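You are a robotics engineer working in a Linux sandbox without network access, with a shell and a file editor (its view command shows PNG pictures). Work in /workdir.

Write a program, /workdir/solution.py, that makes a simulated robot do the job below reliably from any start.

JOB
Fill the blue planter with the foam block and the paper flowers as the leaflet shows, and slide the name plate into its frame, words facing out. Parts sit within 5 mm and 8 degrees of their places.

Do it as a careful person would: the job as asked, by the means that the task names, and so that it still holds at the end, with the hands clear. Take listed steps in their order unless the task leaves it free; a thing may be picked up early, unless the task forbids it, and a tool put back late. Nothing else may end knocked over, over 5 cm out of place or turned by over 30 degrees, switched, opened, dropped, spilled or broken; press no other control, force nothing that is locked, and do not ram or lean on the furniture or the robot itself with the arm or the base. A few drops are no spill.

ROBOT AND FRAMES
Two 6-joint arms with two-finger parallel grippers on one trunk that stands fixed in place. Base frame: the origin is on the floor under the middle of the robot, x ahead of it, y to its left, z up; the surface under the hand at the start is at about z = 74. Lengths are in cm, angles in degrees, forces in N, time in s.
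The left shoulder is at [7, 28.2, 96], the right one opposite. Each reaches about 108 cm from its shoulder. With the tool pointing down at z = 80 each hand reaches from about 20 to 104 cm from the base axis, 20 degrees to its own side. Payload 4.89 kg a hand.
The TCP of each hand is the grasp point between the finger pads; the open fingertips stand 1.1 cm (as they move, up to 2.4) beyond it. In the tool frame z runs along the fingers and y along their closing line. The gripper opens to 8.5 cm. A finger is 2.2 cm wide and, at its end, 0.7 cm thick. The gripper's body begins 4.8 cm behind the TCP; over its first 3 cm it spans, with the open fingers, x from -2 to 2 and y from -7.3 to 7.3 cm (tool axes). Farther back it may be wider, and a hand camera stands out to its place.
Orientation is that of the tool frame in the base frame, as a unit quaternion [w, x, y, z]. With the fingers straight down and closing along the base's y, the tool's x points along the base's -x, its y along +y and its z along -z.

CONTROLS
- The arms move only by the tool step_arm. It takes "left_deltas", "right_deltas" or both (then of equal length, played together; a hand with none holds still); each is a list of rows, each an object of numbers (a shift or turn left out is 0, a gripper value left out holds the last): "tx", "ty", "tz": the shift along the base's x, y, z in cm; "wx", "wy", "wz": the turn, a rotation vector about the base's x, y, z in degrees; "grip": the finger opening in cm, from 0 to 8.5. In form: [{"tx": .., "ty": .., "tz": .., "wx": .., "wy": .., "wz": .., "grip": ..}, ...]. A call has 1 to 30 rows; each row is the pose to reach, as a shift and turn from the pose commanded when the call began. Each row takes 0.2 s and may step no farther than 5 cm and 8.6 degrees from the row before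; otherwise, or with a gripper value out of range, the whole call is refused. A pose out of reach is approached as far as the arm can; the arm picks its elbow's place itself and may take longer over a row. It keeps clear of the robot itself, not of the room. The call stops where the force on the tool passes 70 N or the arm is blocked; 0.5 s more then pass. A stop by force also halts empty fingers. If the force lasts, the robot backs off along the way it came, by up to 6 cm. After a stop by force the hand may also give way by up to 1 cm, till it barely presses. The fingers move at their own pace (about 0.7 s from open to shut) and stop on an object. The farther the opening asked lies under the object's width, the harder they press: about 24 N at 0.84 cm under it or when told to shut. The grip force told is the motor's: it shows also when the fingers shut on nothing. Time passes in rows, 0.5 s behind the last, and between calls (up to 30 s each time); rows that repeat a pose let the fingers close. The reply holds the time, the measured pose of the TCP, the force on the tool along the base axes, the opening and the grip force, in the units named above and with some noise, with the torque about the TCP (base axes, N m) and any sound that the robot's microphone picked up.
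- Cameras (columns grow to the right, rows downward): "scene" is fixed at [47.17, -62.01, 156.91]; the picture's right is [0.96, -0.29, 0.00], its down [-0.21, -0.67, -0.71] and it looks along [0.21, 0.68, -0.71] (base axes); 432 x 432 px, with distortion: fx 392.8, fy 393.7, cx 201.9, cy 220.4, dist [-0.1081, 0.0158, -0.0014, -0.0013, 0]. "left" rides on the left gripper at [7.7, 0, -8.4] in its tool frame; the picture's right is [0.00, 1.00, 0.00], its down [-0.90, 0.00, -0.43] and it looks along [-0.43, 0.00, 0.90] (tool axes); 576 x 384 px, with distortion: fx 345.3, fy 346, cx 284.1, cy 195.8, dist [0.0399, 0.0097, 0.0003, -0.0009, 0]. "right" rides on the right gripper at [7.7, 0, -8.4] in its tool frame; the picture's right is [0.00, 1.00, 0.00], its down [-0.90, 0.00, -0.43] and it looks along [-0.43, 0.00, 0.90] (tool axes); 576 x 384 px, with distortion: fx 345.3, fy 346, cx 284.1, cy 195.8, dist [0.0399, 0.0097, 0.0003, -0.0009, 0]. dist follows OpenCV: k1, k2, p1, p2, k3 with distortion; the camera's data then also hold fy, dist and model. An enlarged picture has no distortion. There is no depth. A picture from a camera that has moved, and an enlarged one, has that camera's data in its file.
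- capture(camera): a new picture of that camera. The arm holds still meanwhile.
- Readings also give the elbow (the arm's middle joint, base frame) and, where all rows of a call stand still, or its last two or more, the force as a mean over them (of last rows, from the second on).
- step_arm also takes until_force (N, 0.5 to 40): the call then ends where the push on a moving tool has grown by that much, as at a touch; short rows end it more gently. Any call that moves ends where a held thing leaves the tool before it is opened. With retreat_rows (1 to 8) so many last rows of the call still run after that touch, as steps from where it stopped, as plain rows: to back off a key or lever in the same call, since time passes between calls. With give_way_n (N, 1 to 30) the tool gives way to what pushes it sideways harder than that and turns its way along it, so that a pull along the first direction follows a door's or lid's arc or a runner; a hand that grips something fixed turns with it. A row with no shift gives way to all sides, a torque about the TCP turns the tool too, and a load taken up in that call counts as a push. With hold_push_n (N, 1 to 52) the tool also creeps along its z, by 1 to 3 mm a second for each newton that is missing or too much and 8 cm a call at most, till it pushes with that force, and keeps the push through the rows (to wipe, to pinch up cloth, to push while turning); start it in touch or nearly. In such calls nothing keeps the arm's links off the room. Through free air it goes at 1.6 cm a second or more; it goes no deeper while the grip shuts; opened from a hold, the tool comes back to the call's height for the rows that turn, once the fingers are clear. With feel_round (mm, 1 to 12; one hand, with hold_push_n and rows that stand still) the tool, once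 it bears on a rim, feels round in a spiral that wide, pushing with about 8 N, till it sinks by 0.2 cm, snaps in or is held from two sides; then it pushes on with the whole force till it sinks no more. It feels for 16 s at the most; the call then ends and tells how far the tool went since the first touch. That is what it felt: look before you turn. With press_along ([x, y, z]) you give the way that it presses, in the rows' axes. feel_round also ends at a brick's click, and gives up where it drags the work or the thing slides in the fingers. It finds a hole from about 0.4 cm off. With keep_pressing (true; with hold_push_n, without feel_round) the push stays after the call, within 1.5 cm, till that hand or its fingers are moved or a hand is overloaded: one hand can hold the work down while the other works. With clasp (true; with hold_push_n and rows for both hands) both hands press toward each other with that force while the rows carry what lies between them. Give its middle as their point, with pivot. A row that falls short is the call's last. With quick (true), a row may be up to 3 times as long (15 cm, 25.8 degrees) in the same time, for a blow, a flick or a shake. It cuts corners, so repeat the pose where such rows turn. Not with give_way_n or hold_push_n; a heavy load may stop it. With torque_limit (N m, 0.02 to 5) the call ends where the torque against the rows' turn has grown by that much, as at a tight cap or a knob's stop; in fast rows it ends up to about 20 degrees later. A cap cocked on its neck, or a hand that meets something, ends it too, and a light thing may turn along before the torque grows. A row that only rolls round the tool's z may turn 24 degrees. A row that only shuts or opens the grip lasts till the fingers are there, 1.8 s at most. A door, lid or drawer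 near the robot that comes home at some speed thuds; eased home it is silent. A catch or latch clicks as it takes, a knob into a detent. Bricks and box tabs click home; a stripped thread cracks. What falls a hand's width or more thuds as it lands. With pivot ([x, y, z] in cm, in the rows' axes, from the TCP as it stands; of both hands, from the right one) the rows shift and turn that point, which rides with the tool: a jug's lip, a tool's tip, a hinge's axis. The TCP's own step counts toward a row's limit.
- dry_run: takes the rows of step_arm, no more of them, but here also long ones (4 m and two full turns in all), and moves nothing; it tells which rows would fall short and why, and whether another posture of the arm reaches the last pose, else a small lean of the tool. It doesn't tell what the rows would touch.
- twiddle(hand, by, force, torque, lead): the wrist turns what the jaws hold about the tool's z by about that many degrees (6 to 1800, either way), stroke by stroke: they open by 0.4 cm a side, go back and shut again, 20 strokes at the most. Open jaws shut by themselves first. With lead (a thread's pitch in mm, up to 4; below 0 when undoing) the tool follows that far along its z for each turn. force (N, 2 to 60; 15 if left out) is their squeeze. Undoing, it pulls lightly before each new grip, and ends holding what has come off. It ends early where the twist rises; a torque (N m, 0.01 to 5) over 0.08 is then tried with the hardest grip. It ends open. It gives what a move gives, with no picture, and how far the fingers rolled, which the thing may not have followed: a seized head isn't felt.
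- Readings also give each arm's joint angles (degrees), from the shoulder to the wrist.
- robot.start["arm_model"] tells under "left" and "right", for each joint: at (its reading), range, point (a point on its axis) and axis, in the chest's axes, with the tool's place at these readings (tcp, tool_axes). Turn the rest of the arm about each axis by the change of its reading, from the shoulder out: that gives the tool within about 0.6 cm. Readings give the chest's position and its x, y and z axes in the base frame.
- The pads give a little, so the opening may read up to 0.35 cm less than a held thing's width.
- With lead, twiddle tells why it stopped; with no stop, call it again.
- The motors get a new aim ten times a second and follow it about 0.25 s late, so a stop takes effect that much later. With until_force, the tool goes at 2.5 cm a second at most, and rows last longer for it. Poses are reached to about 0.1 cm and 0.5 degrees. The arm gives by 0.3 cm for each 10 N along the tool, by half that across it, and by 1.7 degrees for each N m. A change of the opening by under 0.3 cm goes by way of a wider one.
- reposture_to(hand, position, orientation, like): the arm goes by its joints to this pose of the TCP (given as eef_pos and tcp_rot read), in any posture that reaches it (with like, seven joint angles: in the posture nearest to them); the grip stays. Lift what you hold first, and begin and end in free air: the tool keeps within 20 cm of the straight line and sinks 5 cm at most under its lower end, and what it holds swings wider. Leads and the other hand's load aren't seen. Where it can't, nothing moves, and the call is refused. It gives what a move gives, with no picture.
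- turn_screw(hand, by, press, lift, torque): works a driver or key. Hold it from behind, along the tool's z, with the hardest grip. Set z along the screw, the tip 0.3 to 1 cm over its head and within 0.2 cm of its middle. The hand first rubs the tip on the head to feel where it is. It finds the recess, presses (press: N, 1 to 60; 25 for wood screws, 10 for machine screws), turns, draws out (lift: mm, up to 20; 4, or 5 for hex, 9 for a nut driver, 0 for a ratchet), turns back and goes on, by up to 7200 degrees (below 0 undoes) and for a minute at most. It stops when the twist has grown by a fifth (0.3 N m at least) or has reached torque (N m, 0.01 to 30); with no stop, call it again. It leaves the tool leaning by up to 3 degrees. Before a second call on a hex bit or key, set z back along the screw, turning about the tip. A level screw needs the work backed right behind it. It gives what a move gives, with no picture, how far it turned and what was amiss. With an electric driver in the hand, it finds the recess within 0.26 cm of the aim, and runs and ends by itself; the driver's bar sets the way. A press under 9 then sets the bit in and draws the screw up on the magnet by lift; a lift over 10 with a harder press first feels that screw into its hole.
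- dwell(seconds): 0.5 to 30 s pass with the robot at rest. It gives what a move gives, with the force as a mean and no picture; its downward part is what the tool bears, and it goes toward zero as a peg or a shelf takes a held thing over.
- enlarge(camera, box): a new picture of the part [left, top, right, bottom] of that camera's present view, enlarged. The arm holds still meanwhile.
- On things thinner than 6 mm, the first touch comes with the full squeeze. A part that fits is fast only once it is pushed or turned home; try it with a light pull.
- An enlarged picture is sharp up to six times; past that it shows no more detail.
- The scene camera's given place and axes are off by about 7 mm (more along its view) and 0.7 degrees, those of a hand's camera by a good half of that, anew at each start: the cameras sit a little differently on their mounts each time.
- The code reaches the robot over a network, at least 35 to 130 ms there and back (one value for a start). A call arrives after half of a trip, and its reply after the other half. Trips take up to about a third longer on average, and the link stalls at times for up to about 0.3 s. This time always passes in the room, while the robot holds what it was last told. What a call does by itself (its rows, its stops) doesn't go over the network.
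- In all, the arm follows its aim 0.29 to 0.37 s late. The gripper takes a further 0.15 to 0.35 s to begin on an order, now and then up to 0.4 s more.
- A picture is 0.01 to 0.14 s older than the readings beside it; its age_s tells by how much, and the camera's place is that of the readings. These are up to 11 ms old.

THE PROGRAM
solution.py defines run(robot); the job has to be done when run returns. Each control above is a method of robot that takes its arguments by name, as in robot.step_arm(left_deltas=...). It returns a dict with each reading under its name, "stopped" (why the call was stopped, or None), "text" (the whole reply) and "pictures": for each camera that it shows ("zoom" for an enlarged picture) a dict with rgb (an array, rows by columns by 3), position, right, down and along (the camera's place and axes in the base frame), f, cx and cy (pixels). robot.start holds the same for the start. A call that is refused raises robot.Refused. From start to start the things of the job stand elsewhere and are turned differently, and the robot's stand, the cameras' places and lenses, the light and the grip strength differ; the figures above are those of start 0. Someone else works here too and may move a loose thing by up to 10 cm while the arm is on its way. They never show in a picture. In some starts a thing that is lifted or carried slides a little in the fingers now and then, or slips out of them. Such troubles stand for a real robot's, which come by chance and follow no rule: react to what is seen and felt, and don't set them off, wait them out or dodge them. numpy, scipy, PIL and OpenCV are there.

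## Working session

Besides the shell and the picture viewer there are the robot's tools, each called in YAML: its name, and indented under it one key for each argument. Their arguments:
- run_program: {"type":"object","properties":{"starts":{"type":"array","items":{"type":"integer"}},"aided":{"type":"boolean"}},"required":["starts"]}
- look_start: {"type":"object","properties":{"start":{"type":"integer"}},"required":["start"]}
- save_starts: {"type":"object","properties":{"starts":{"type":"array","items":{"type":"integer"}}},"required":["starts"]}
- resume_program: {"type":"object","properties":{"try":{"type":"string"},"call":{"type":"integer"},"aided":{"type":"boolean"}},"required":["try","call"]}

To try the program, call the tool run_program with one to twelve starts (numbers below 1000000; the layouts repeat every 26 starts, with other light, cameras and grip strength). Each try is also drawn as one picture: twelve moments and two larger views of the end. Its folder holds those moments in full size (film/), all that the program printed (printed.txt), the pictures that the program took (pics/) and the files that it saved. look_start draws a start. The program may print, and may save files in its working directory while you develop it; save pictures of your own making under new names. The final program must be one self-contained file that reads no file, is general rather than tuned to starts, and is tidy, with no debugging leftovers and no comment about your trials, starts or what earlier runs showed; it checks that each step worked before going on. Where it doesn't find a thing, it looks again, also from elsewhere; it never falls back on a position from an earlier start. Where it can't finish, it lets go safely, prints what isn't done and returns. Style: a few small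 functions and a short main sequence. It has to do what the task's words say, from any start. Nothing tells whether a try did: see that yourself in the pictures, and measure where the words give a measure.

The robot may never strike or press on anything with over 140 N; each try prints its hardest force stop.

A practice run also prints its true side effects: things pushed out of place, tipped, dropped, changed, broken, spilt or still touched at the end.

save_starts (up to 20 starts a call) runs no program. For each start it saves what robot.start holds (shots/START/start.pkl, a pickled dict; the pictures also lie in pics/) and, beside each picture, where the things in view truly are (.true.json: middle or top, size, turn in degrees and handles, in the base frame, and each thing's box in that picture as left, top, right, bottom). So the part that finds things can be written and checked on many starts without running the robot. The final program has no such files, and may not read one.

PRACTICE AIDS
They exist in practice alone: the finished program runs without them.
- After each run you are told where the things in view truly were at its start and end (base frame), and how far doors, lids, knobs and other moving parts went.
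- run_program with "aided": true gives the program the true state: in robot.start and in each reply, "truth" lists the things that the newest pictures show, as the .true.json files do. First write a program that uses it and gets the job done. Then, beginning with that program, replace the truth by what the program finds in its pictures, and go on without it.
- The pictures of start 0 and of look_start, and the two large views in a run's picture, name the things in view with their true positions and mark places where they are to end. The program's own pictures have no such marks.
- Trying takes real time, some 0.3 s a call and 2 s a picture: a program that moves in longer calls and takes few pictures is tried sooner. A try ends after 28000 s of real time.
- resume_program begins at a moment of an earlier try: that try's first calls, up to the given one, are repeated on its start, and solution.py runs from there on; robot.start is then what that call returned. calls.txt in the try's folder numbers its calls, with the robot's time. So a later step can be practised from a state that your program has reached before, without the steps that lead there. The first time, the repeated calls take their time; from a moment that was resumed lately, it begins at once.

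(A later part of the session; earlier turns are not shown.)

```bash
cd /workdir && cat dev/src/10_geometry.py dev/src/20_arm.py dev/src/25_parts.py dev/src/30_pictures.py
```

```text
"""Fills the planter as the leaflet shows: name plate, foam block, tulips, daisies.

Lengths are in cm and angles in degrees. A pose is a 4 x 4 matrix, and most helpers
also take stacks of poses. A flower's frame has its origin at the tip of the stem
and z toward the head. A box's frame lies in the middle of its top face, with x along
its length and y toward its back.
"""
from contextlib import suppress
from dataclasses import dataclass, replace
from functools import cached_property
from itertools import product

import cv2
import numpy as np
from scipy import ndimage
from scipy.optimize import least_squares
from scipy.spatial import cKDTree
from scipy.spatial.transform import Rotation

X, Y, Z = np.eye(3)
SIDE = {"left": 1, "right": -1}
OTHER = {"left": "right", "right": "left"}


class Trouble(Exception):
    """A step did not work out and has to be begun again."""


class NoWay(Trouble):
    """An arm cannot get to a pose, but it has touched nothing."""


# ---------------------------------------------------------------- geometry

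def length(v):
    return np.linalg.norm(v, axis=-1)


def unit(v):
    return v / np.maximum(length(v), 1e-9)[..., None]


def dot(a, b):
    return np.sum(a * b, axis=-1)


def angle(a, b):
    return np.degrees(np.arccos(np.clip(dot(unit(a), unit(b)), -1, 1)))


def heading(azimuth, elevation=0.0):
    az, el = np.broadcast_arrays(np.radians(azimuth), np.radians(elevation))
    return np.stack([np.cos(az) * np.cos(el), np.sin(az) * np.cos(el), np.sin(el)], -1)


def azimuth(v):
    return np.degrees(np.arctan2(v[..., 1], v[..., 0]))


def beside(way, side, elevation):
    """The two directions so far to the right and to the left of this one, at that elevation."""
    return heading(azimuth(way) + np.array([-side, side]), elevation)


def frame(origin, z, x):
    """The pose at origin with this z axis and its x axis as near to x as can be."""
    origin, z, x = np.broadcast_arrays(np.asarray(origin, float), unit(z), x)
    x = unit(x - dot(x, z)[..., None] * z)
    pose = np.zeros(z.shape[:-1] + (4, 4))
    pose[..., :3, :] = np.stack([x, np.cross(z, x), z, origin], -1)
    pose[..., 3, 3] = 1
    return pose


def shift(v):
    return frame(v, Z, X)


def turn(rotvec):
    rotvec = np.asarray(rotvec, float)
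    pose = shift(np.zeros(rotvec.shape))
    matrix = Rotation.from_rotvec(rotvec.reshape(-1, 3), degrees=True).as_matrix()
    pose[..., :3, :3] = matrix.reshape(rotvec.shape + (3,))
    return pose


def spin(axis, degrees):
    return turn(np.multiply.outer(np.asarray(degrees, float), axis))


def nudge(six):
    return shift(six[:3]) @ turn(six[3:])


def at(pose):
    return pose[..., :3, 3]


def axis(pose, i):
    return pose[..., :3, i]


def inverse(pose):
    return np.linalg.inv(pose)


def carry(pose, points):
    return points @ np.swapaxes(pose[..., :3, :3], -1, -2) + at(pose)[..., None, :]


def difference(a, b):
    """The shift and the rotation vector, in base axes, that lead from pose a to pose b."""
    rotation = Rotation.from_matrix(b[..., :3, :3] @ np.swapaxes(a[..., :3, :3], -1, -2))
    return at(b) - at(a), rotation.as_rotvec(degrees=True)


def grid(*ranges):
    return np.stack(np.meshgrid(*ranges, indexing="ij"), -1)


# ---------------------------------------------------------------- the robot's body

UPPER_ARM, FOREARM, WRIST_INSET, WRIST_LINK, HAND_LENGTH = 42.5, 39.2, 13.4, 10.0, 24.2
ARM_RADIUS, ARM_WITH_MARGIN = 5.8, 7.5
CAMERA = frame([7.7, 0, -8.4], np.array([-0.431, 0, 0.902]), Y)


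def finger_reach(gap):
    """How far the fingertips stand beyond the TCP at this opening."""
    return 2.38 - 1.28 * (gap / 8.5) ** 2.7


def gripper_balls(gap):
    """Rows of x, y, z, radius that cover the gripper in its tool frame."""
    y, z = gap / 2, finger_reach(gap)
    finger = [(x * (1.1 - r), y + out, z - back, r) for x in (-1, 0, 1)
              for out, back, r in ((0.35, 0.38, 0.38), (0.65, 1.3, 0.65), (0.65, 2.4, 0.7))]
    finger += [(x, y + out, z, 0) for x in (-1.1, 1.1) for out in (0, 0.7)]
    finger += [(0, y + 0.9, z - 3.6, 1.3), (0, y + 1.8, z - 4.9, 1.8),
               (0, 3.8 + 0.5 * y, z - 7.2, 2.0), (0, 5.3 + 0.2 * y, -8, 2.2)]
    body = [(0, 0, -6.5, 2.8), (0, 0, -10.5, 4.6), (0, 0, -15, 5.0), (0, 0, -19.5, 5.8),
            (8.3, 0, -10, 2.4), (5.2, 0, -11.6, 1.5), (-4.2, 0, -10.3, 3.0)]
    return np.vstack([finger, np.array(finger) * [1, -1, 1, 1], body])


def wrist_axes(hand, tool_z, tcp):
    """The wrist's middle, the normal of the arm's plane and the axis of the wrist's link."""
    wrist = tcp - HAND_LENGTH * tool_z
    out = wrist - [6, 42 * SIDE[hand], 96]
    inset = np.arcsin(WRIST_INSET / np.maximum(length(out[..., :2]), WRIST_INSET))
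    across = heading(azimuth(out) + SIDE[hand] * np.degrees(inset) + 90)
    return wrist, across, unit(np.cross(tool_z, across))


def wrist_roll(hand, pose):
    link = wrist_axes(hand, axis(pose, 2), at(pose))[2]
    return np.degrees(np.arctan2(dot(link, axis(pose, 1)), -dot(link, axis(pose, 0))))


def tool_pose(hand, tcp, tool_z, roll):
    link = wrist_axes(hand, unit(tool_z), np.asarray(tcp, float))[2]
    return frame(tcp, tool_z, -link) @ spin(Z, roll)


def arm_balls(hand, pose):
    """Balls that cover the arm behind the gripper, and whether it can take the pose."""
    base = np.array([6, 42 * SIDE[hand], 96.0])
    wrist, across, link = wrist_axes(hand, axis(pose, 2), at(pose))
    knee = wrist - WRIST_LINK * link
    cuff = knee + SIDE[hand] * WRIST_INSET * across
    span, way = length(cuff - base), unit(cuff - base)
    along = (span ** 2 + UPPER_ARM ** 2 - FOREARM ** 2) / (2 * span)
    rise = np.sqrt(np.maximum(UPPER_ARM ** 2 - along ** 2, 0))
    elbow = base + along[..., None] * way + rise[..., None] * np.cross(way, across)
    centres = [wrist, wrist - 3 * axis(pose, 2), (wrist + knee) / 2, knee, (knee + cuff) / 2]
    centres += [cuff + t * (elbow - cuff) for t in np.linspace(0, 1, 7)]
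    centres = np.stack(centres, -2)
    camera_room = length(centres[..., 4:, :] - at(pose @ CAMERA)[..., None, :]).min(-1)
    able = ((span > 31) & (span < UPPER_ARM + FOREARM - 1.0) & (wrist[..., 0] > 20)
            & (abs(wrist_roll(hand, pose)) < 168) & (abs(dot(across, axis(pose, 2))) < 0.75)
            & (axis(pose, 2)[..., 2] < -0.35) & (camera_room > 14.5))
    return centres, able


def body_balls(hand, pose, gap, load=None, girth=ARM_WITH_MARGIN):
    """Centres and radii of balls over hand, arm and load, and whether the pose is in reach."""
    balls = gripper_balls(gap) if load is None else np.vstack([gripper_balls(gap), load])
    arm, able = arm_balls(hand, pose)
    centres = np.concatenate([carry(pose, balls[:, :3]), arm], -2)
    return centres, np.r_[balls[:, 3], np.full(arm.shape[-2], girth)], able


def sweep(hand, stops):
    """Poses in small steps through the stops, on a way that the wrist's roll allows."""
    poses = []
    for a, b in zip(stops[:-1], stops[1:]):
        rolls = wrist_roll(hand, a), wrist_roll(hand, b)
        swing = abs(rolls[1] - rolls[0]) + angle(axis(a, 2), axis(b, 2))
        count = int(max(length(at(b) - at(a)) * 1.3 / 2.8, swing * 1.2 / 5.5)) + 1
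        t = np.linspace(0, 1, count + 1)[1:, None]
        poses.append(tool_pose(hand, at(a) + t * (at(b) - at(a)),
                               axis(a, 2) + t * (axis(b, 2) - axis(a, 2)),
                               rolls[0] + t[:, 0] * (rolls[1] - rolls[0])))
    return np.concatenate(poses)


# ---------------------------------------------------------------- the parts

TABLE_GUESS = 74.0
PLANTER, WALL = np.array([22.6, 6.8, 4.6]), 0.7
FOAM = np.array([21.0, 5.2, 5.2])
PLATE, PLATE_BLOCK = np.array([8.0, 0.3, 4.4]), np.array([10.0, 5.0, 1.8])
SLOT, LEDGE, FLOOR = 0.42, -3.2, -3.8       # the frame's slot; its ledge and the floor, from the rim
WORDS, WORDS_AT = (5.9, 0.5), np.array([0, -0.15, -2.31])       # the red line on the plate
HOLE_RADIUS, HOLE_DEPTH, STEM_RADIUS = 0.33, 3.2, 0.29
LEAFLET_HEIGHT, LEAFLET_SLOPE, BLOCK_HEIGHT = 27.0, 2.0, 4.5


@dataclass(frozen=True)
class Handle:
    """Where and how the fingers can take a flower."""
    place: float            # along the stem; None for as high on the bare stem as there is room
    widths: tuple           # the least and the most that the fingers may find there
    depths: tuple = (0.3, 0.6, 1.0)                 # of the fingertips beyond the stem's axis
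    slants: tuple = (55, 70, 85, 100, 115, 130)     # of the fingers against the stem
    rolls: tuple = (0, 180)                         # of the hand about the fingers


@dataclass(frozen=True)
class Species:
    name: str
    bare_stem: float        # length from the tip to the first leaf or to the calyx
    green: float            # length from the tip to the head
    head: tuple             # place along the stem and radius of the round part of the head
    girth: tuple            # places along the stem, and the radii there
    slope: float            # of the stem when the flower lies on the table
    handles: tuple          # the best first


STEM = Handle(None, (0.58, 0.58), (0, 0.15, 0.3, 0.5))
FOR_PLANTING = replace(STEM, depths=(-0.1, *STEM.depths), slants=(45, 52, 59, 66), rolls=(0,))
TULIP = Species("tulip", 6.2, 13.4, (15.15, 1.78),
                ((0, 6.2, 8, 12.3, 13.4, 14.6, 18.1), (0.29, 0.29, 1.1, 1.6, 0.9, 1.8, 1.7)), 6,
                (STEM, Handle(15.7, (3.2, 3.6)), Handle(10, (0.6, 3)), Handle(7.5, (0.6, 1.9)),
                 Handle(15.8, (3.6, 4.9), (-0.6,), (88,), (90, 270))))
DAISY = Species("daisy", 5.0, 5.6, (6.5, 0.68),
                ((0, 5.0, 5.7, 5.8, 6.4, 6.5, 7.2), (0.29, 0.29, 0.7, 2.1, 2.1, 0.7, 0.6)), 17,
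                (STEM, Handle(6.1, (3.6, 4.3))))

# The leaflet's plan: each flower and its hole, in the frame of the foam block.
PLAN = [(TULIP, "red", (-8.1, 1.3, 0)), (TULIP, "yellow", (-2.7, 1.3, 0)),
        (TULIP, "purple", (2.7, 1.3, 0)), (TULIP, "orange", (8.1, 1.3, 0)),
        (DAISY, "white", (-5.4, -1.3, 0)), (DAISY, "pink", (0, -1.3, 0)),
        (DAISY, "white", (5.4, -1.3, 0))]
HOLES = np.array([hole for _, _, hole in PLAN])
PLATE_HOME = shift([0, -(PLANTER[1] + SLOT) / 2, LEDGE + PLATE[2]])
PLATE_IN_BLOCK = shift([0, 0, 0.7 + PLATE[2] - PLATE_BLOCK[2]])
FOAM_HOME = shift([0, 0, FLOOR + FOAM[2]])
SEATED = np.array([0.8, 0.8, 0.35])     # how far from its home a box may seem to be


@dataclass(eq=False)
class Flower:
    species: Species
    colour: str
    pose: np.ndarray

    def __str__(self):
        return f"{self.colour} {self.species.name}"

    @property
    def head_colour(self):
        return self.colour if self.species is TULIP else "yellow"

    def point(self, along):
        return at(self.pose) + np.multiply.outer(along, axis(self.pose, 2))

    def settle(self, table):
        """Keeps the stem's tip and the head from lying under the table top."""
        tip, head = at(self.pose).copy(), self.point(self.species.head[0])
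        tip[2] = max(tip[2], table + STEM_RADIUS)
        for _ in range(2):
            self.pose = frame(tip, head - tip, axis(self.pose, 0))
            head[2] += max(table - self.skin()[:, 2].min(), 0)

    def balls(self):
        places, radii = self.species.girth
        along = np.arange(0.3, places[-1] - radii[-1] + 0.3, 0.6)
        return np.c_[self.point(along), np.interp(along, places, radii)]

    def skin(self):
        places, radii = self.species.girth
        along = np.arange(0, places[-1], 0.3)
        rings = np.interp(along, places, radii)[:, None, None] * heading(np.arange(0, 360, 20))
        return carry(self.pose, (rings + along[:, None, None] * Z).reshape(-1, 3))


@dataclass(eq=False)
class Box:
    name: str
    size: np.ndarray
    pose: np.ndarray

    def __str__(self):
        return self.name

    def balls(self):
        radius = max(self.size[1] / 2, 0.7)
        ticks = [np.linspace(-1, 1, int(side / radius) + 1) * max(side / 2 - 0.85 * radius, 0)
                 for side in self.size]
        centres = np.unique(grid(*ticks).reshape(-1, 3), axis=0) - Z * self.size[2] / 2
        return np.c_[carry(self.pose, centres), np.full(len(centres), radius)]

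    def skin(self):
        points = grid(*(np.linspace(-0.5, 0.5, int(side / 0.4) + 2) for side in self.size)).reshape(-1, 3)
        return carry(self.pose, (points[abs(points).max(1) == 0.5] - Z / 2) * self.size)

    def outside(self, points):
        """How far the points lie outside the box, along each of its axes."""
        return np.maximum(abs(carry(inverse(self.pose), points) + Z * self.size[2] / 2) - self.size / 2, 0)


def moved(pose, balls):
    return np.c_[carry(pose, balls[:, :3]), balls[:, 3]]


def sits_at(pose, home, reach=SEATED, twist=5):
    off, rotation = difference(home, pose)
    return length(off / reach) < 1 and length(rotation) < twist
# ---------------------------------------------------------------- pictures

# Hue from, hue to, saturation from, saturation to, with the table top balanced to white.
COLOURS = {
    "paper": (195, 290, 0.055, 0.24), "table": (10, 100, 0.0, 0.15),
    "wood": (22, 39, 0.2, 0.6), "green": (78, 135, 0.17, 1), "blue": (207, 224, 0.3, 0.6),
    "pink": (322, 368, 0.2, 0.55), "red": (342, 368, 0.55, 1), "orange": (12, 29.5, 0.47, 1),
    "yellow": (37, 60, 0.52, 1), "purple": (248, 280, 0.4, 1),
}
LABEL = {name: i for i, name in enumerate(["unseen", "other", *COLOURS])}


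class Camera:
    """What is learnt about a hand's camera: its colour balance and its seat on the mount."""

    def __init__(self):
        self.gains = None
        self.seat = np.eye(4)

    def balance(self, pictures):
        """Takes the commonest tint of the light pixels for the table's."""
        rgb = np.concatenate([p.rgb[::4, ::4].reshape(-1, 3) for p in pictures]).astype(float)
        rgb = rgb[(rgb.min(1) > 110) & (rgb.max(1) < 245)]
        tint = np.log(rgb[:, 1:2] / rgb)
        centre = np.median(tint, 0)
        for reach in (0.2, 0.1, 0.06, 0.04, 0.04):
            centre = np.median(tint[length(tint - centre) < reach], 0)
        self.gains = np.exp(centre).astype(np.float32)


class Picture:
    """A picture without distortion. Pixels that the given balls hide count as unseen."""

    def __init__(self, data, camera, balls):
        self.camera, self.mount = camera, frame(data["position"], np.array(data["along"]), data["right"])
        self.lens = np.array([[data["f"], 0, data["cx"] - 0.5],
                              [0, data.get("fy", data["f"]), data["cy"] - 0.5], [0, 0, 1]])
        dist = np.array(data.get("dist", np.zeros(5)), float)
        self.rgb = cv2.undistort(np.ascontiguousarray(data["rgb"]), self.lens, dist)
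        self.seen = cv2.undistort(np.full(self.rgb.shape[:2], 255, np.uint8), self.lens, dist)
        for ball in balls:
            if dot(ball[:3] - self.eye, axis(self.pose, 2)) > 2 * ball[3]:
                centre = np.clip(self.pixels(ball[:3]), -1e4, 1e4).astype(int).tolist()
                cv2.circle(self.seen, centre, int((ball[3] + 0.5) * self.scale(ball[:3])), 0, -1)

    @property
    def pose(self):
        return self.mount @ self.camera.seat

    @property
    def eye(self):
        return at(self.pose)

    def scale(self, points):
        """Pixels per cm at the points."""
        return self.lens[0, 0] / np.maximum(dot(points - self.eye, axis(self.pose, 2)), 0.1)

    def pixels(self, points):
        image = (points - self.eye) @ self.pose[:3, :3] @ self.lens.T
        return image[..., :2] / np.maximum(image[..., 2:], 0.1)

    @cached_property
    def colours(self):
        return cv2.GaussianBlur(self.rgb * self.camera.gains, (0, 0), 0.7)

    @cached_property
    def labels(self):
        hue, saturation, value = cv2.split(cv2.cvtColor(self.colours, cv2.COLOR_RGB2HSV))
        labels = np.full(hue.shape, LABEL["other"], np.uint8)
        labels[saturation < 0.04] = LABEL["table"]
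        for name, (first, last, weakest, strongest) in COLOURS.items():
            labels[((hue - first) % 360 < last - first) & (saturation >= weakest)
                   & (saturation <= strongest)] = LABEL[name]
        labels[(self.rgb.max(2) > 250) & (saturation < 0.25)] = LABEL["table"]
        pale = np.isin(labels, [LABEL["table"], LABEL["paper"], LABEL["wood"], LABEL["pink"]])
        darkest = np.where(pale, 0.42, 0.15) * np.percentile(value, 95)
        labels[(value < darkest) & (labels != LABEL["green"]) | (value < 14)] = LABEL["other"]
        return np.where(self.seen == 255, labels, LABEL["unseen"]).astype(np.uint8)

    def label_at(self, points):
        column, row = np.moveaxis(self.pixels(points), -1, 0)
        return ndimage.map_coordinates(self.labels, [row, column], order=0)

    def colour_at(self, points):
        pixels = self.pixels(points).astype(np.float32)
        return cv2.remap(self.colours, pixels, None, cv2.INTER_LINEAR, borderMode=cv2.BORDER_REPLICATE)

    def labels_on(self, plane, shape, step):
        """The labels laid on a grid along the plane's x and y axes."""
        spans = np.stack([step * axis(plane, 1), step * axis(plane, 0), at(plane) - self.eye], 1)
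        warp = self.lens @ self.pose[:3, :3].T @ spans
        return cv2.warpPerspective(self.labels, warp, shape[::-1],
                                   flags=cv2.WARP_INVERSE_MAP | cv2.INTER_NEAREST)
```

```bash
cd /workdir && cat dev/src/40_measuring.py dev/src/50_finding.py
```

```text
# ---------------------------------------------------------------- measuring
#
# A "marks" function takes a picture, a thing's pose and a reach, and looks for the thing's
# features that far round where they should be. Each feature gives a point in the thing's
# frame, and a point and the normal of a plane in the room that it was seen to lie on.

UPRIGHT, ANY_WAY = np.array([1, 1, 1, 0, 0, 1]), np.array([1, 1, 1, 1, 1, 0])
ON_TABLE, BETWEEN_PADS = np.array([1, 1, 0, 0, 0, 1]), np.array([1, 0, 1, 0, 1, 0])
SIDEWAYS, IN_HOLE = np.array([0, 1, 1, 1, 0, 0]), np.array([0, 0, 1, 1, 1, 0])
UNTURNED, LOOSE = np.array([0, 1, 1, 0, 0, 0]), np.array([1, 1, 1, 1, 1, 1])
REACHES = (1.0, 0.6, 0.35, 0.2, 0.12)
IN_HAND = np.array([BETWEEN_PADS | (UNTURNED * (reach < 0.3)) for reach in REACHES])


def fit(pose, marks, pictures, freedom):
    """The pose that suits the marks best, and the marks that agree with it."""
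    for reach, free in zip(REACHES, np.broadcast_to(freedom, (len(REACHES), 6))):
        points, seen, normals = map(np.concatenate, zip(*(marks(p, pose, reach) for p in pictures)))

        def misses(step):
            off = dot(carry(pose @ nudge(step * free), points) - seen, normals)
            damped = np.sign(off) * np.sqrt(np.log1p((4 * off / reach) ** 2)) * reach / 4
            return np.r_[damped, step * [0.04, 0.04, 0.04, 0.006, 0.006, 0.006]]

        pose = pose @ nudge(least_squares(misses, np.zeros(6), max_nfev=20).x * free)
    return pose, points[abs(dot(carry(pose, points) - seen, normals)) < 0.07]


def edge_marks(picture, pose, points, tangents, colour, reach):
    """Marks for an outline that runs anticlockwise round an area of this colour."""
    there = carry(pose, points)
    outward = unit(np.cross(tangents @ pose[:3, :3].T, picture.eye - there))
    pixel = 1 / picture.scale(there.mean(0))
    step, lag = max(pixel / 2, 0.01), 3
    count = int(reach / step) + 1
    offsets = step * np.arange(-count - 2 * lag, count + 2 * lag + 1)
    line = there[:, None] + offsets[:, None] * outward[:, None]
    colours, labels = picture.colour_at(line), picture.label_at(line)
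    contrast = length(colours[:, 2 * lag:] - colours[:, :-2 * lag])[:, lag:-lag]
    inside, outside = labels[:, :-4 * lag], labels[:, 4 * lag:]
    contrast = contrast * (outside != LABEL["unseen"])
    rows = np.arange(len(points))
    choice = (contrast * (inside == LABEL[colour]) * np.where(outside == inside, 0.4, 1)).argmax(1)
    near = abs(np.arange(contrast.shape[1]) - choice[:, None]) <= lag
    weight = near * np.maximum(contrast - 0.6 * contrast[rows, choice][:, None], 0)
    offset = weight @ offsets[2 * lag:-2 * lag] / np.maximum(weight.sum(1), 1e-6)
    good = ((contrast[rows, choice] > 12) & (inside[rows, choice] == LABEL[colour])
            & (choice > 0) & (choice < 2 * count))
    return points[good], (there + offset[:, None] * outward)[good], outward[good]


def spot_marks(picture, points, seen):
    """Marks for single points, each seen on the ray through a point in the room."""
    points, seen = np.reshape(points, (-1, 3)), np.reshape(seen, (-1, 3))
    ray = frame(seen, seen - picture.eye, axis(picture.pose, 0))
    return np.vstack([points] * 2), np.vstack([seen] * 2), np.vstack([axis(ray, 0), axis(ray, 1)])


def rim_marks(picture, pose, reach):
    points, tangents = [], []
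    for inset, (out, way) in product((0, WALL), ((X, Y), (Y, -X), (-X, -Y), (-Y, X))):
        half = abs(way @ PLANTER) / 2 - WALL - 0.3
        along = np.linspace(-half, half, 9 + int(half))[:, None]
        points.append(out * (PLANTER / 2 - inset) + along * way)
        tangents.append(np.tile(-way if inset else way, (len(along), 1)))
    return edge_marks(picture, pose, np.vstack(points), np.vstack(tangents), "blue", reach)


def hole_marks(picture, pose, reach):
    step, half = 0.04, reach + 0.6
    ticks = np.arange(-half, half, step)
    patch = grid(ticks, ticks, [0.0])[:, :, 0]
    points, seen = [], []
    for hole in HOLES:
        there = carry(pose, hole + patch)
        shade, labels = picture.colour_at(there)[..., 1], picture.label_at(there)
        if np.mean(labels == LABEL["green"]) < 0.3:
            continue
        shade = shade / np.median(shade[labels == LABEL["green"]])
        blobs, count = ndimage.label(shade < 0.62)
        for index in range(1, count + 1):
            dark = patch[blobs == index]
            size = np.sqrt(len(dark) / np.pi) * step
            round_it = ndimage.binary_dilation(blobs == index, iterations=3)
            if (0.75 < size / HOLE_RADIUS < 1.25 and length(dark - dark.mean(0)).max() < 1.25 * size
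                    and abs(dark).max() < half - 2 * step and labels[round_it].all()):
                weight = round_it * np.clip((0.8 - shade) / 0.35, 0, 1)
                points.append(hole)
                seen.append(np.tensordot(weight, there, 2) / weight.sum())
    return spot_marks(picture, points, seen)


def best_box(layer, step, size, yaws, border, wall=np.inf, contrast=1):
    """The score, middle cell and yaw of the box in which the layer stands out most from its border."""
    half = int((size[0] / 2 + 2 * border) / step)
    ticks = np.arange(-half, half + 1) * step
    found = []
    for yaw in yaws:
        out = (abs(grid(ticks, ticks, [0])[:, :, 0] @ spin(Z, yaw)[:3, :2]) - np.array(size[:2]) / 2).max(-1)
        inside, around = (out < 0) & (out > -wall), (out > 0.14 * border) & (out < border)
        kernel = inside / inside.sum() - contrast * around / around.sum()
        scores = cv2.filter2D(layer, -1, kernel, borderType=cv2.BORDER_CONSTANT)
        found.append((scores.max(), np.unravel_index(scores.argmax(), scores.shape), yaw))
    return max(found)


def print_marks(picture, pose, reach):
    """Marks for the two ends of the red line of words on the plate."""
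    step, margin = 0.05, 2 * reach + 0.6
    patch = WORDS_AT + grid(np.arange(-3 - margin, 3 + margin, step), [0], np.arange(-margin, margin, step))[:, 0]
    red, green, blue = np.log(np.moveaxis(picture.colour_at(carry(pose, patch)) + 8, -1, 0))
    middle = slice(len(patch) // 4, -len(patch) // 4)
    tints = [tint - np.percentile(tint[middle], 40) for tint in (red - green, red + blue - 2 * green)]
    ink = ndimage.grey_closing(np.clip(np.minimum(*tints) / 0.1 - 0.3, 0, 1), (7, 1))
    score, cell, slope = best_box(ink, step, WORDS, np.arange(-30, 31, 1.5) * min(reach, 1), 0.35)
    legible = score > 0.35 and angle(at(pose) - picture.eye, axis(pose, 1)) < 78
    ends = np.outer([-0.5, 0.5] if legible else [], X) * WORDS[0]
    return spot_marks(picture, WORDS_AT + ends, carry(pose @ shift(patch[cell]) @ spin(Y, -slope), ends))


def plate_marks(picture, pose, reach):
    """Marks for the plate's words; at short reach, where they show, for the outline of its face."""
    words = print_marks(picture, pose, reach)
    if reach > 0.4 or len(words[0]) == 0:
        return words
    points, tangents = [], []
    for out, way in ((X, Z), (Z, -X), (-X, -Z), (-Z, X)):
        half = abs(way @ PLATE) / 2 - 0.3
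        along = np.arange(-half, half, 0.25)[:, None]
        points.append((out - Y - Z) * PLATE / 2 + along * way)
        tangents.append(np.tile(way, (len(along), 1)))
    return edge_marks(picture, pose, np.vstack(points), np.vstack(tangents), "table", reach)


def flower_marks(flower, head_only=False):
    species = flower.species
    stem = [(s, STEM_RADIUS, side) for s in np.arange(0.6, species.bare_stem - 0.2, 0.3)
            for side in (90, -90)]
    stem += [(0.2, 0.2, side) for side in (165, 180, 195)]
    sides = range(75, 160, 10) if species is TULIP else range(4, 70, 8)
    head = [(*species.head, sign * side) for side in sides for sign in (1, -1)]
    outlines = [(head, flower.head_colour)] + ([] if head_only else [(stem, "green")])

    def marks(picture, pose, reach):
        found = []
        for outline, colour in outlines:
            along, radius, side = np.array(outline).T
            centres = np.outer(along, Z)
            view = frame(centres, carry(inverse(pose), picture.eye[None]) - centres, Z) @ spin(Z, side)
            points = centres + radius[:, None] * axis(view, 0)
            found.append(edge_marks(picture, pose, points, axis(view, 1), colour, reach))
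        return tuple(map(np.concatenate, zip(*found)))

    return marks


def measure(part, pictures, free):
    """Corrects the part's pose by the pictures, and tells whether they show it there."""
    if isinstance(part, Flower):
        marks, enough = flower_marks(part, head_only=free is IN_HOLE), 25 if free is IN_HAND else 9
    else:
        marks, enough = {"planter": (rim_marks, 25), "foam": (hole_marks, 4), "plate": (plate_marks, 25)}[part.name]
    pose, agreeing = fit(part.pose, marks, pictures, free)
    note("measure", part, len(agreeing), "moved", np.r_[difference(np.eye(4), inverse(part.pose) @ pose)], "at", at(pose))
    if len(agreeing) >= enough:
        part.pose = pose
    return len(agreeing) >= enough


def calibrate(cameras, pictures, foam):
    """Seats the cameras so that all their pictures agree on the foam's holes; gives its pose."""
    for reach in (1.3, 0.7, 0.3):
        sightings = []
        for picture in pictures:
            points, seen, _ = hole_marks(picture, foam, reach)
            sightings.append((picture, points, unit(carry(inverse(picture.pose), seen))))

        def misses(values):
            seats = {id(c): nudge(v) for c, v in zip(cameras, values[6:].reshape(-1, 6))}
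            pose = foam @ nudge(values[:6] * UPRIGHT)
            off = [np.cross(carry(inverse(p.mount @ seats[id(p.camera)]) @ pose, points), rays).ravel()
                   for p, points, rays in sightings]
            return np.concatenate([*off, 0.01 * values])

        best = least_squares(misses, np.zeros(6 + 6 * len(cameras)), loss="soft_l1", f_scale=0.03)
        foam = foam @ nudge(best.x[:6] * UPRIGHT)
        for camera, values in zip(cameras, best.x[6:].reshape(-1, 6)):
            camera.seat = nudge(values)
    counts = [sum(len(points) for p, points, _ in sightings if p.camera is c) for c in cameras]
    return foam, counts, np.sqrt(np.mean(best.fun ** 2))
# ---------------------------------------------------------------- finding things

HIDING = 0.85       # how likely wood or blue at a flower's place stands in front of it


class Votes:
    """For each small cell of the room over the table, how many pictures show each colour there."""

    STEP, SHAPE = 0.5, (170, 260, 44)

    def __init__(self, pictures, table):
        self.origin = np.array([30.0, -72.0, table])
        self.counts = np.zeros((len(LABEL), *self.SHAPE), np.uint8)
        for layer in range(self.SHAPE[2]):
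            plane = shift(self.origin + layer * self.STEP * Z)
            labels = np.array([p.labels_on(plane, self.SHAPE[:2], self.STEP) for p in pictures])
            for label in LABEL.values():
                self.counts[label, :, :, layer] = np.sum(labels == label, 0)
        self.seen = len(pictures) - self.counts[LABEL["unseen"]]

    def count(self, *colours):
        return sum(self.counts[LABEL[colour]] for colour in colours)

    def share(self, *colours):
        return self.count(*colours) / (self.seen + np.float32(0.7))

    def open_share(self, colour):
        """The colour's share among the pictures in which no block or planter may hide the cell."""
        return self.count(colour) / (self.seen - np.float32(HIDING) * self.count("wood", "blue") + np.float32(0.7))

    def place(self, cells):
        return self.origin + self.STEP * np.asarray(cells)

    def read(self, volume, points):
        cells = np.moveaxis((points - self.origin) / self.STEP, -1, 0)
        return ndimage.map_coordinates(volume, cells, order=1)

    def cells_of(self, points):
        cells = np.round((points - self.origin) / self.STEP).astype(int)
        volume = np.zeros(self.SHAPE, bool)
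        volume[tuple(np.clip(cells, 0, np.array(self.SHAPE) - 1).T)] = True
        return volume

    def peaks(self, volume, least, most):
        """The places of the highest peaks of the volume."""
        cells = np.argwhere((volume == ndimage.maximum_filter(volume, 9)) & (volume > least))
        return self.place(cells[np.argsort(-volume[tuple(cells.T)])[:most]])


def find_box(votes, colour, size, height, **shape):
    """The pose, up to a half turn, of the best box of this colour with its top at that height."""
    layer = votes.share(colour)[:, :, round(height / votes.STEP)]
    _, cell, yaw = best_box(layer, votes.STEP, size, range(0, 180, 3), 1.5, **shape)
    return frame(votes.place([*cell, height / votes.STEP]), Z, heading(yaw))


def either_way(pose, score):
    return max((pose, pose @ spin(Z, 180)), key=score)


def find_foam(votes, pictures, height):
    pose = find_box(votes, "green", FOAM, height)
    return either_way(pose, lambda way: sum(len(hole_marks(p, way, 1.0)[0]) for p in pictures))


def best_fit(guesses, marks, pictures, free, least, name):
    """The pose, fitted from one of the guesses, that the most marks agree with."""
    pose, agreeing = max((fit(guess, marks, pictures, free) for guess in guesses), key=lambda found: len(found[1]))
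    note("best", name, len(agreeing))
    if len(agreeing) < least:
        raise Trouble(f"the {name} is not to be seen")
    return pose


def find_planter(votes, pictures, earlier=None):
    """The planter's pose. Its front is told by the brass posts, or by an earlier scene once it has contents."""
    def posts_seen(way):
        posts = carry(way, grid([-4.1, -3.8, 3.8, 4.1], [-3.7, -4.0], np.arange(-4, -0.4, 0.4)).reshape(2, -1, 3))
        return sum(np.sum(p.label_at(posts) == LABEL["yellow"], 1).min() for p in pictures)

    box = find_box(votes, "blue", PLANTER, PLANTER[2], wall=WALL + 0.1)
    guesses = list(box @ shift(np.outer([0, -1, 1], Y) * (PLANTER[1] - WALL)))
    if earlier:
        guesses.append(earlier.planter.pose)
    pose = best_fit(guesses, rim_marks, pictures, ON_TABLE, 60, "planter")
    if earlier and earlier.contents():
        return either_way(pose, lambda way: axis(way, 0) @ axis(earlier.planter.pose, 0))
    return either_way(pose, lambda way: posts_seen(way) - 4 * axis(way, 1)[0])    # far posts hardly show


def patches(mask, least, gaps=0):
    """The mask's patches that have at least so many cells; gaps of so many cells are bridged."""
    numbers, count = ndimage.label(ndimage.maximum_filter(mask, gaps + 1))
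    found = (mask & (numbers == number) for number in range(1, count + 1))
    return [patch for patch in found if patch.sum() >= least]


def hull(patch):
    corners = cv2.convexHull(np.argwhere(patch.T).astype(np.int32))
    return cv2.fillConvexPoly(np.zeros(patch.shape, np.uint8), corners, 1) > 0


def rectangle(patch):
    """The rectangle that the patch would fill without its dents and bumps."""
    axes = spin(Z, cv2.minAreaRect(np.argwhere(patch).astype(np.int32))[2])[:2, :2]
    places = grid(*map(np.arange, patch.shape)) @ axes
    low, high = np.percentile(places[patch], [5, 95], axis=0)
    return np.all(abs(places - (low + high) / 2) <= (high - low) / 1.8, -1)


def find_table(votes):
    """The cells of the table top; toward the robot and to its left it ends where the floor shows."""
    evidence = votes.count("table")[:, :, 0] - 2.8 * votes.count("other")[:, :, 0]
    sums = evidence[::-1].cumsum(0)[::-1].cumsum(1)
    near, left = np.unravel_index(sums.argmax(), sums.shape)
    top = np.zeros(sums.shape, bool)
    top[near:, :left + 1] = True
    return top


def find_leaflets(votes, table):
    """The heights of the leaflets, which lean away from the robot."""
    paper, bare = (ndimage.gaussian_filter(votes.share(c)[:, :, 0], 1) for c in ("paper", "table"))
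    sheets = ndimage.binary_opening((paper > 0.3) & (paper > 1.3 * bare), iterations=2)
    heights = np.zeros(table.shape)
    for sheet in patches(sheets & table.any(0), 400, gaps=6):
        base = ndimage.binary_dilation(hull(sheet))
        ramp = base * np.cumsum(base, 0) * votes.STEP * LEAFLET_SLOPE
        heights = np.maximum(heights, np.minimum(ramp, LEAFLET_HEIGHT))
    return heights


def likeness(flower, pictures):
    """How much the pictures look like the flower at its pose, from 0 to 1."""
    def share(points, colours, views):
        labels = np.array([p.label_at(points) for p in pictures]) * views[:, None]
        maybe_hidden = np.isin(labels, [LABEL["blue"], LABEL["wood"]]).sum() * ("blue" not in colours)
        return np.isin(labels, [LABEL[c] for c in colours]).sum(), np.count_nonzero(labels) - HIDING * maybe_hidden

    along, radius = flower.species.head
    slant = np.array([angle(p.eye - flower.point(along), axis(flower.pose, 2)) for p in pictures])
    head = flower.point(along) + 0.55 * radius * np.vstack([np.eye(3), -np.eye(3)])
    stem = flower.point(np.arange(0.4, flower.species.green - 0.2, 0.3))
    tints = [flower.head_colour]
    if flower.species is TULIP:
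        counts = [share(stem, ["green"], slant > 25), share(head, tints, slant < 150)]
    else:
        calyx = carry(flower.pose, 0.45 * heading(np.arange(0, 360, 60)) + 5.55 * Z)
        front, back = share(head, tints, slant < 75), share(calyx, ["green"], slant > 95)
        counts = [share(stem, ["green"], slant > 55), np.add(front, back),
                  share(flower.point(np.r_[-1.0, -0.7, 7.5, 8.0]), set(COLOURS) - {"green"}, abs(slant - 90) < 55)]
    return np.prod([hits / (total + 2) for hits, total in counts])


def petal_colour(daisy, pictures):
    """The colour of the daisy's petals, or None if the pictures show none."""
    ring = carry(daisy.pose, 1.4 * heading(np.arange(0, 360, 10)) + 6.1 * Z)
    labels = np.array([p.label_at(ring) for p in pictures])
    total = np.count_nonzero(labels) + 1
    pink, green, yellow = (np.sum(labels == LABEL[colour]) / total for colour in ("pink", "green", "yellow"))
    return None if green + yellow > 0.25 else "pink" if pink > 0.3 else "white"


def thin_green(votes, parts):
    """How much each cell looks like a stem, leaving out those at the points of known parts."""
    green = votes.open_share("green")
    thin = ndimage.gaussian_filter(green, 0.6) - ndimage.gaussian_filter(green, 1.8)
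    return thin * ~ndimage.binary_dilation(votes.cells_of(parts), iterations=3)


def stem_way(votes, stems, origin, along):
    """The direction in which the cells at these distances from the origin look most like a stem."""
    ways = heading(*grid(np.arange(0, 360, 3), np.arange(-90, 91, 3)).reshape(-1, 2).T)
    return ways[votes.read(stems, origin + along[:, None, None] * ways).mean(0).argmax()]


def guesses_from_heads(votes, stems, room, species, colour):
    along, radius = species.head
    blur = 0.55 * radius / votes.STEP
    heads = votes.open_share(colour)
    heads = ndimage.gaussian_filter(heads, blur) - 0.8 * ndimage.gaussian_filter(heads, 2.2 * blur)
    for head in votes.peaks(heads * room, 0.13, 4 if species is TULIP else 10):
        way = stem_way(votes, stems, head, np.arange(0.5, species.green, 0.6) - along)
        yield Flower(species, colour, frame(head - along * way, way, Z + 0.01 * X))


def guesses_from_stems(votes, stems, room):
    """Daisies along short green sticks: the petals hide a daisy's middle from many sides."""
    along = np.arange(0.3, DAISY.green, 0.5)[:, None, None]
    for seed in votes.peaks(stems * room, 0.1, 12):
        for slopes in ([DAISY.slope], range(30, 91, 6), range(-90, 7, 6)):
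            ways = heading(*grid(np.arange(0, 360, 5), slopes).reshape(-1, 2).T)
            tips = seed - along * ways
            scores = votes.read(stems, tips + along[:, None] * ways).mean(0)
            tip, way = np.unravel_index(scores.argmax(), scores.shape)
            yield Flower(DAISY, "yellow", frame(tips[tip, way], ways[way], Z + 0.01 * X))


def rated(guesses, pictures):
    """The guessed flowers, each fitted to the pictures and with its likeness to them, the best first."""
    found = []
    for flower in guesses:
        flower.pose = fit(flower.pose, flower_marks(flower), pictures, ANY_WAY)[0]
        if flower.species is DAISY:
            flower.colour = petal_colour(flower, pictures)
        found.append((likeness(flower, pictures), flower))
    return sorted(found, key=lambda pair: -pair[0])


def find_clutter(votes, table, parts):
    """The heights of the blocks and of other people's things; parts are points on the job's own."""
    level = votes.STEP * np.arange(votes.SHAPE[2])
    wood = (votes.share("wood") > 0.42) & (votes.share("table") < 0.2) & (level <= BLOCK_HEIGHT)
    blocks = np.logical_and.accumulate(wood[:, :, 1:], 2).sum(2) * votes.STEP
    blocks = ndimage.median_filter(blocks, 3)
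    for block in patches(blocks >= 3, 100):
        if np.mean(block[rectangle(block)]) > 0.8:
            blocks[rectangle(block)] = BLOCK_HEIGHT
    taken = ndimage.binary_dilation(votes.cells_of(parts).any(2), iterations=3)
    foreign = ndimage.binary_erosion(table, iterations=2) & ~taken
    foreign &= ndimage.binary_opening(votes.share("table", "blue")[:, :, 0] < 0.15) & (votes.seen[:, :, 0] > 1)
    bright = ndimage.uniform_filter(votes.share("paper"), (3, 3, 1)) > 0.4
    tall = (bright * level * (level < 12)).max(2)
    rest = np.where(tall > BLOCK_HEIGHT, tall + 4, np.where(blocks > 0, 0, 2))
    return np.maximum(blocks, foreign * rest)


def relief(votes, heights):
    """Points over the tops and sides of a map of heights."""
    level = np.arange(0, heights.max() + votes.STEP, votes.STEP)
    top, foot = heights[..., None], ndimage.minimum_filter(heights, 3)[..., None]
    return votes.place(np.argwhere((top > 0) & (level < top + 0.25) & (level > foot - 0.26)))
```

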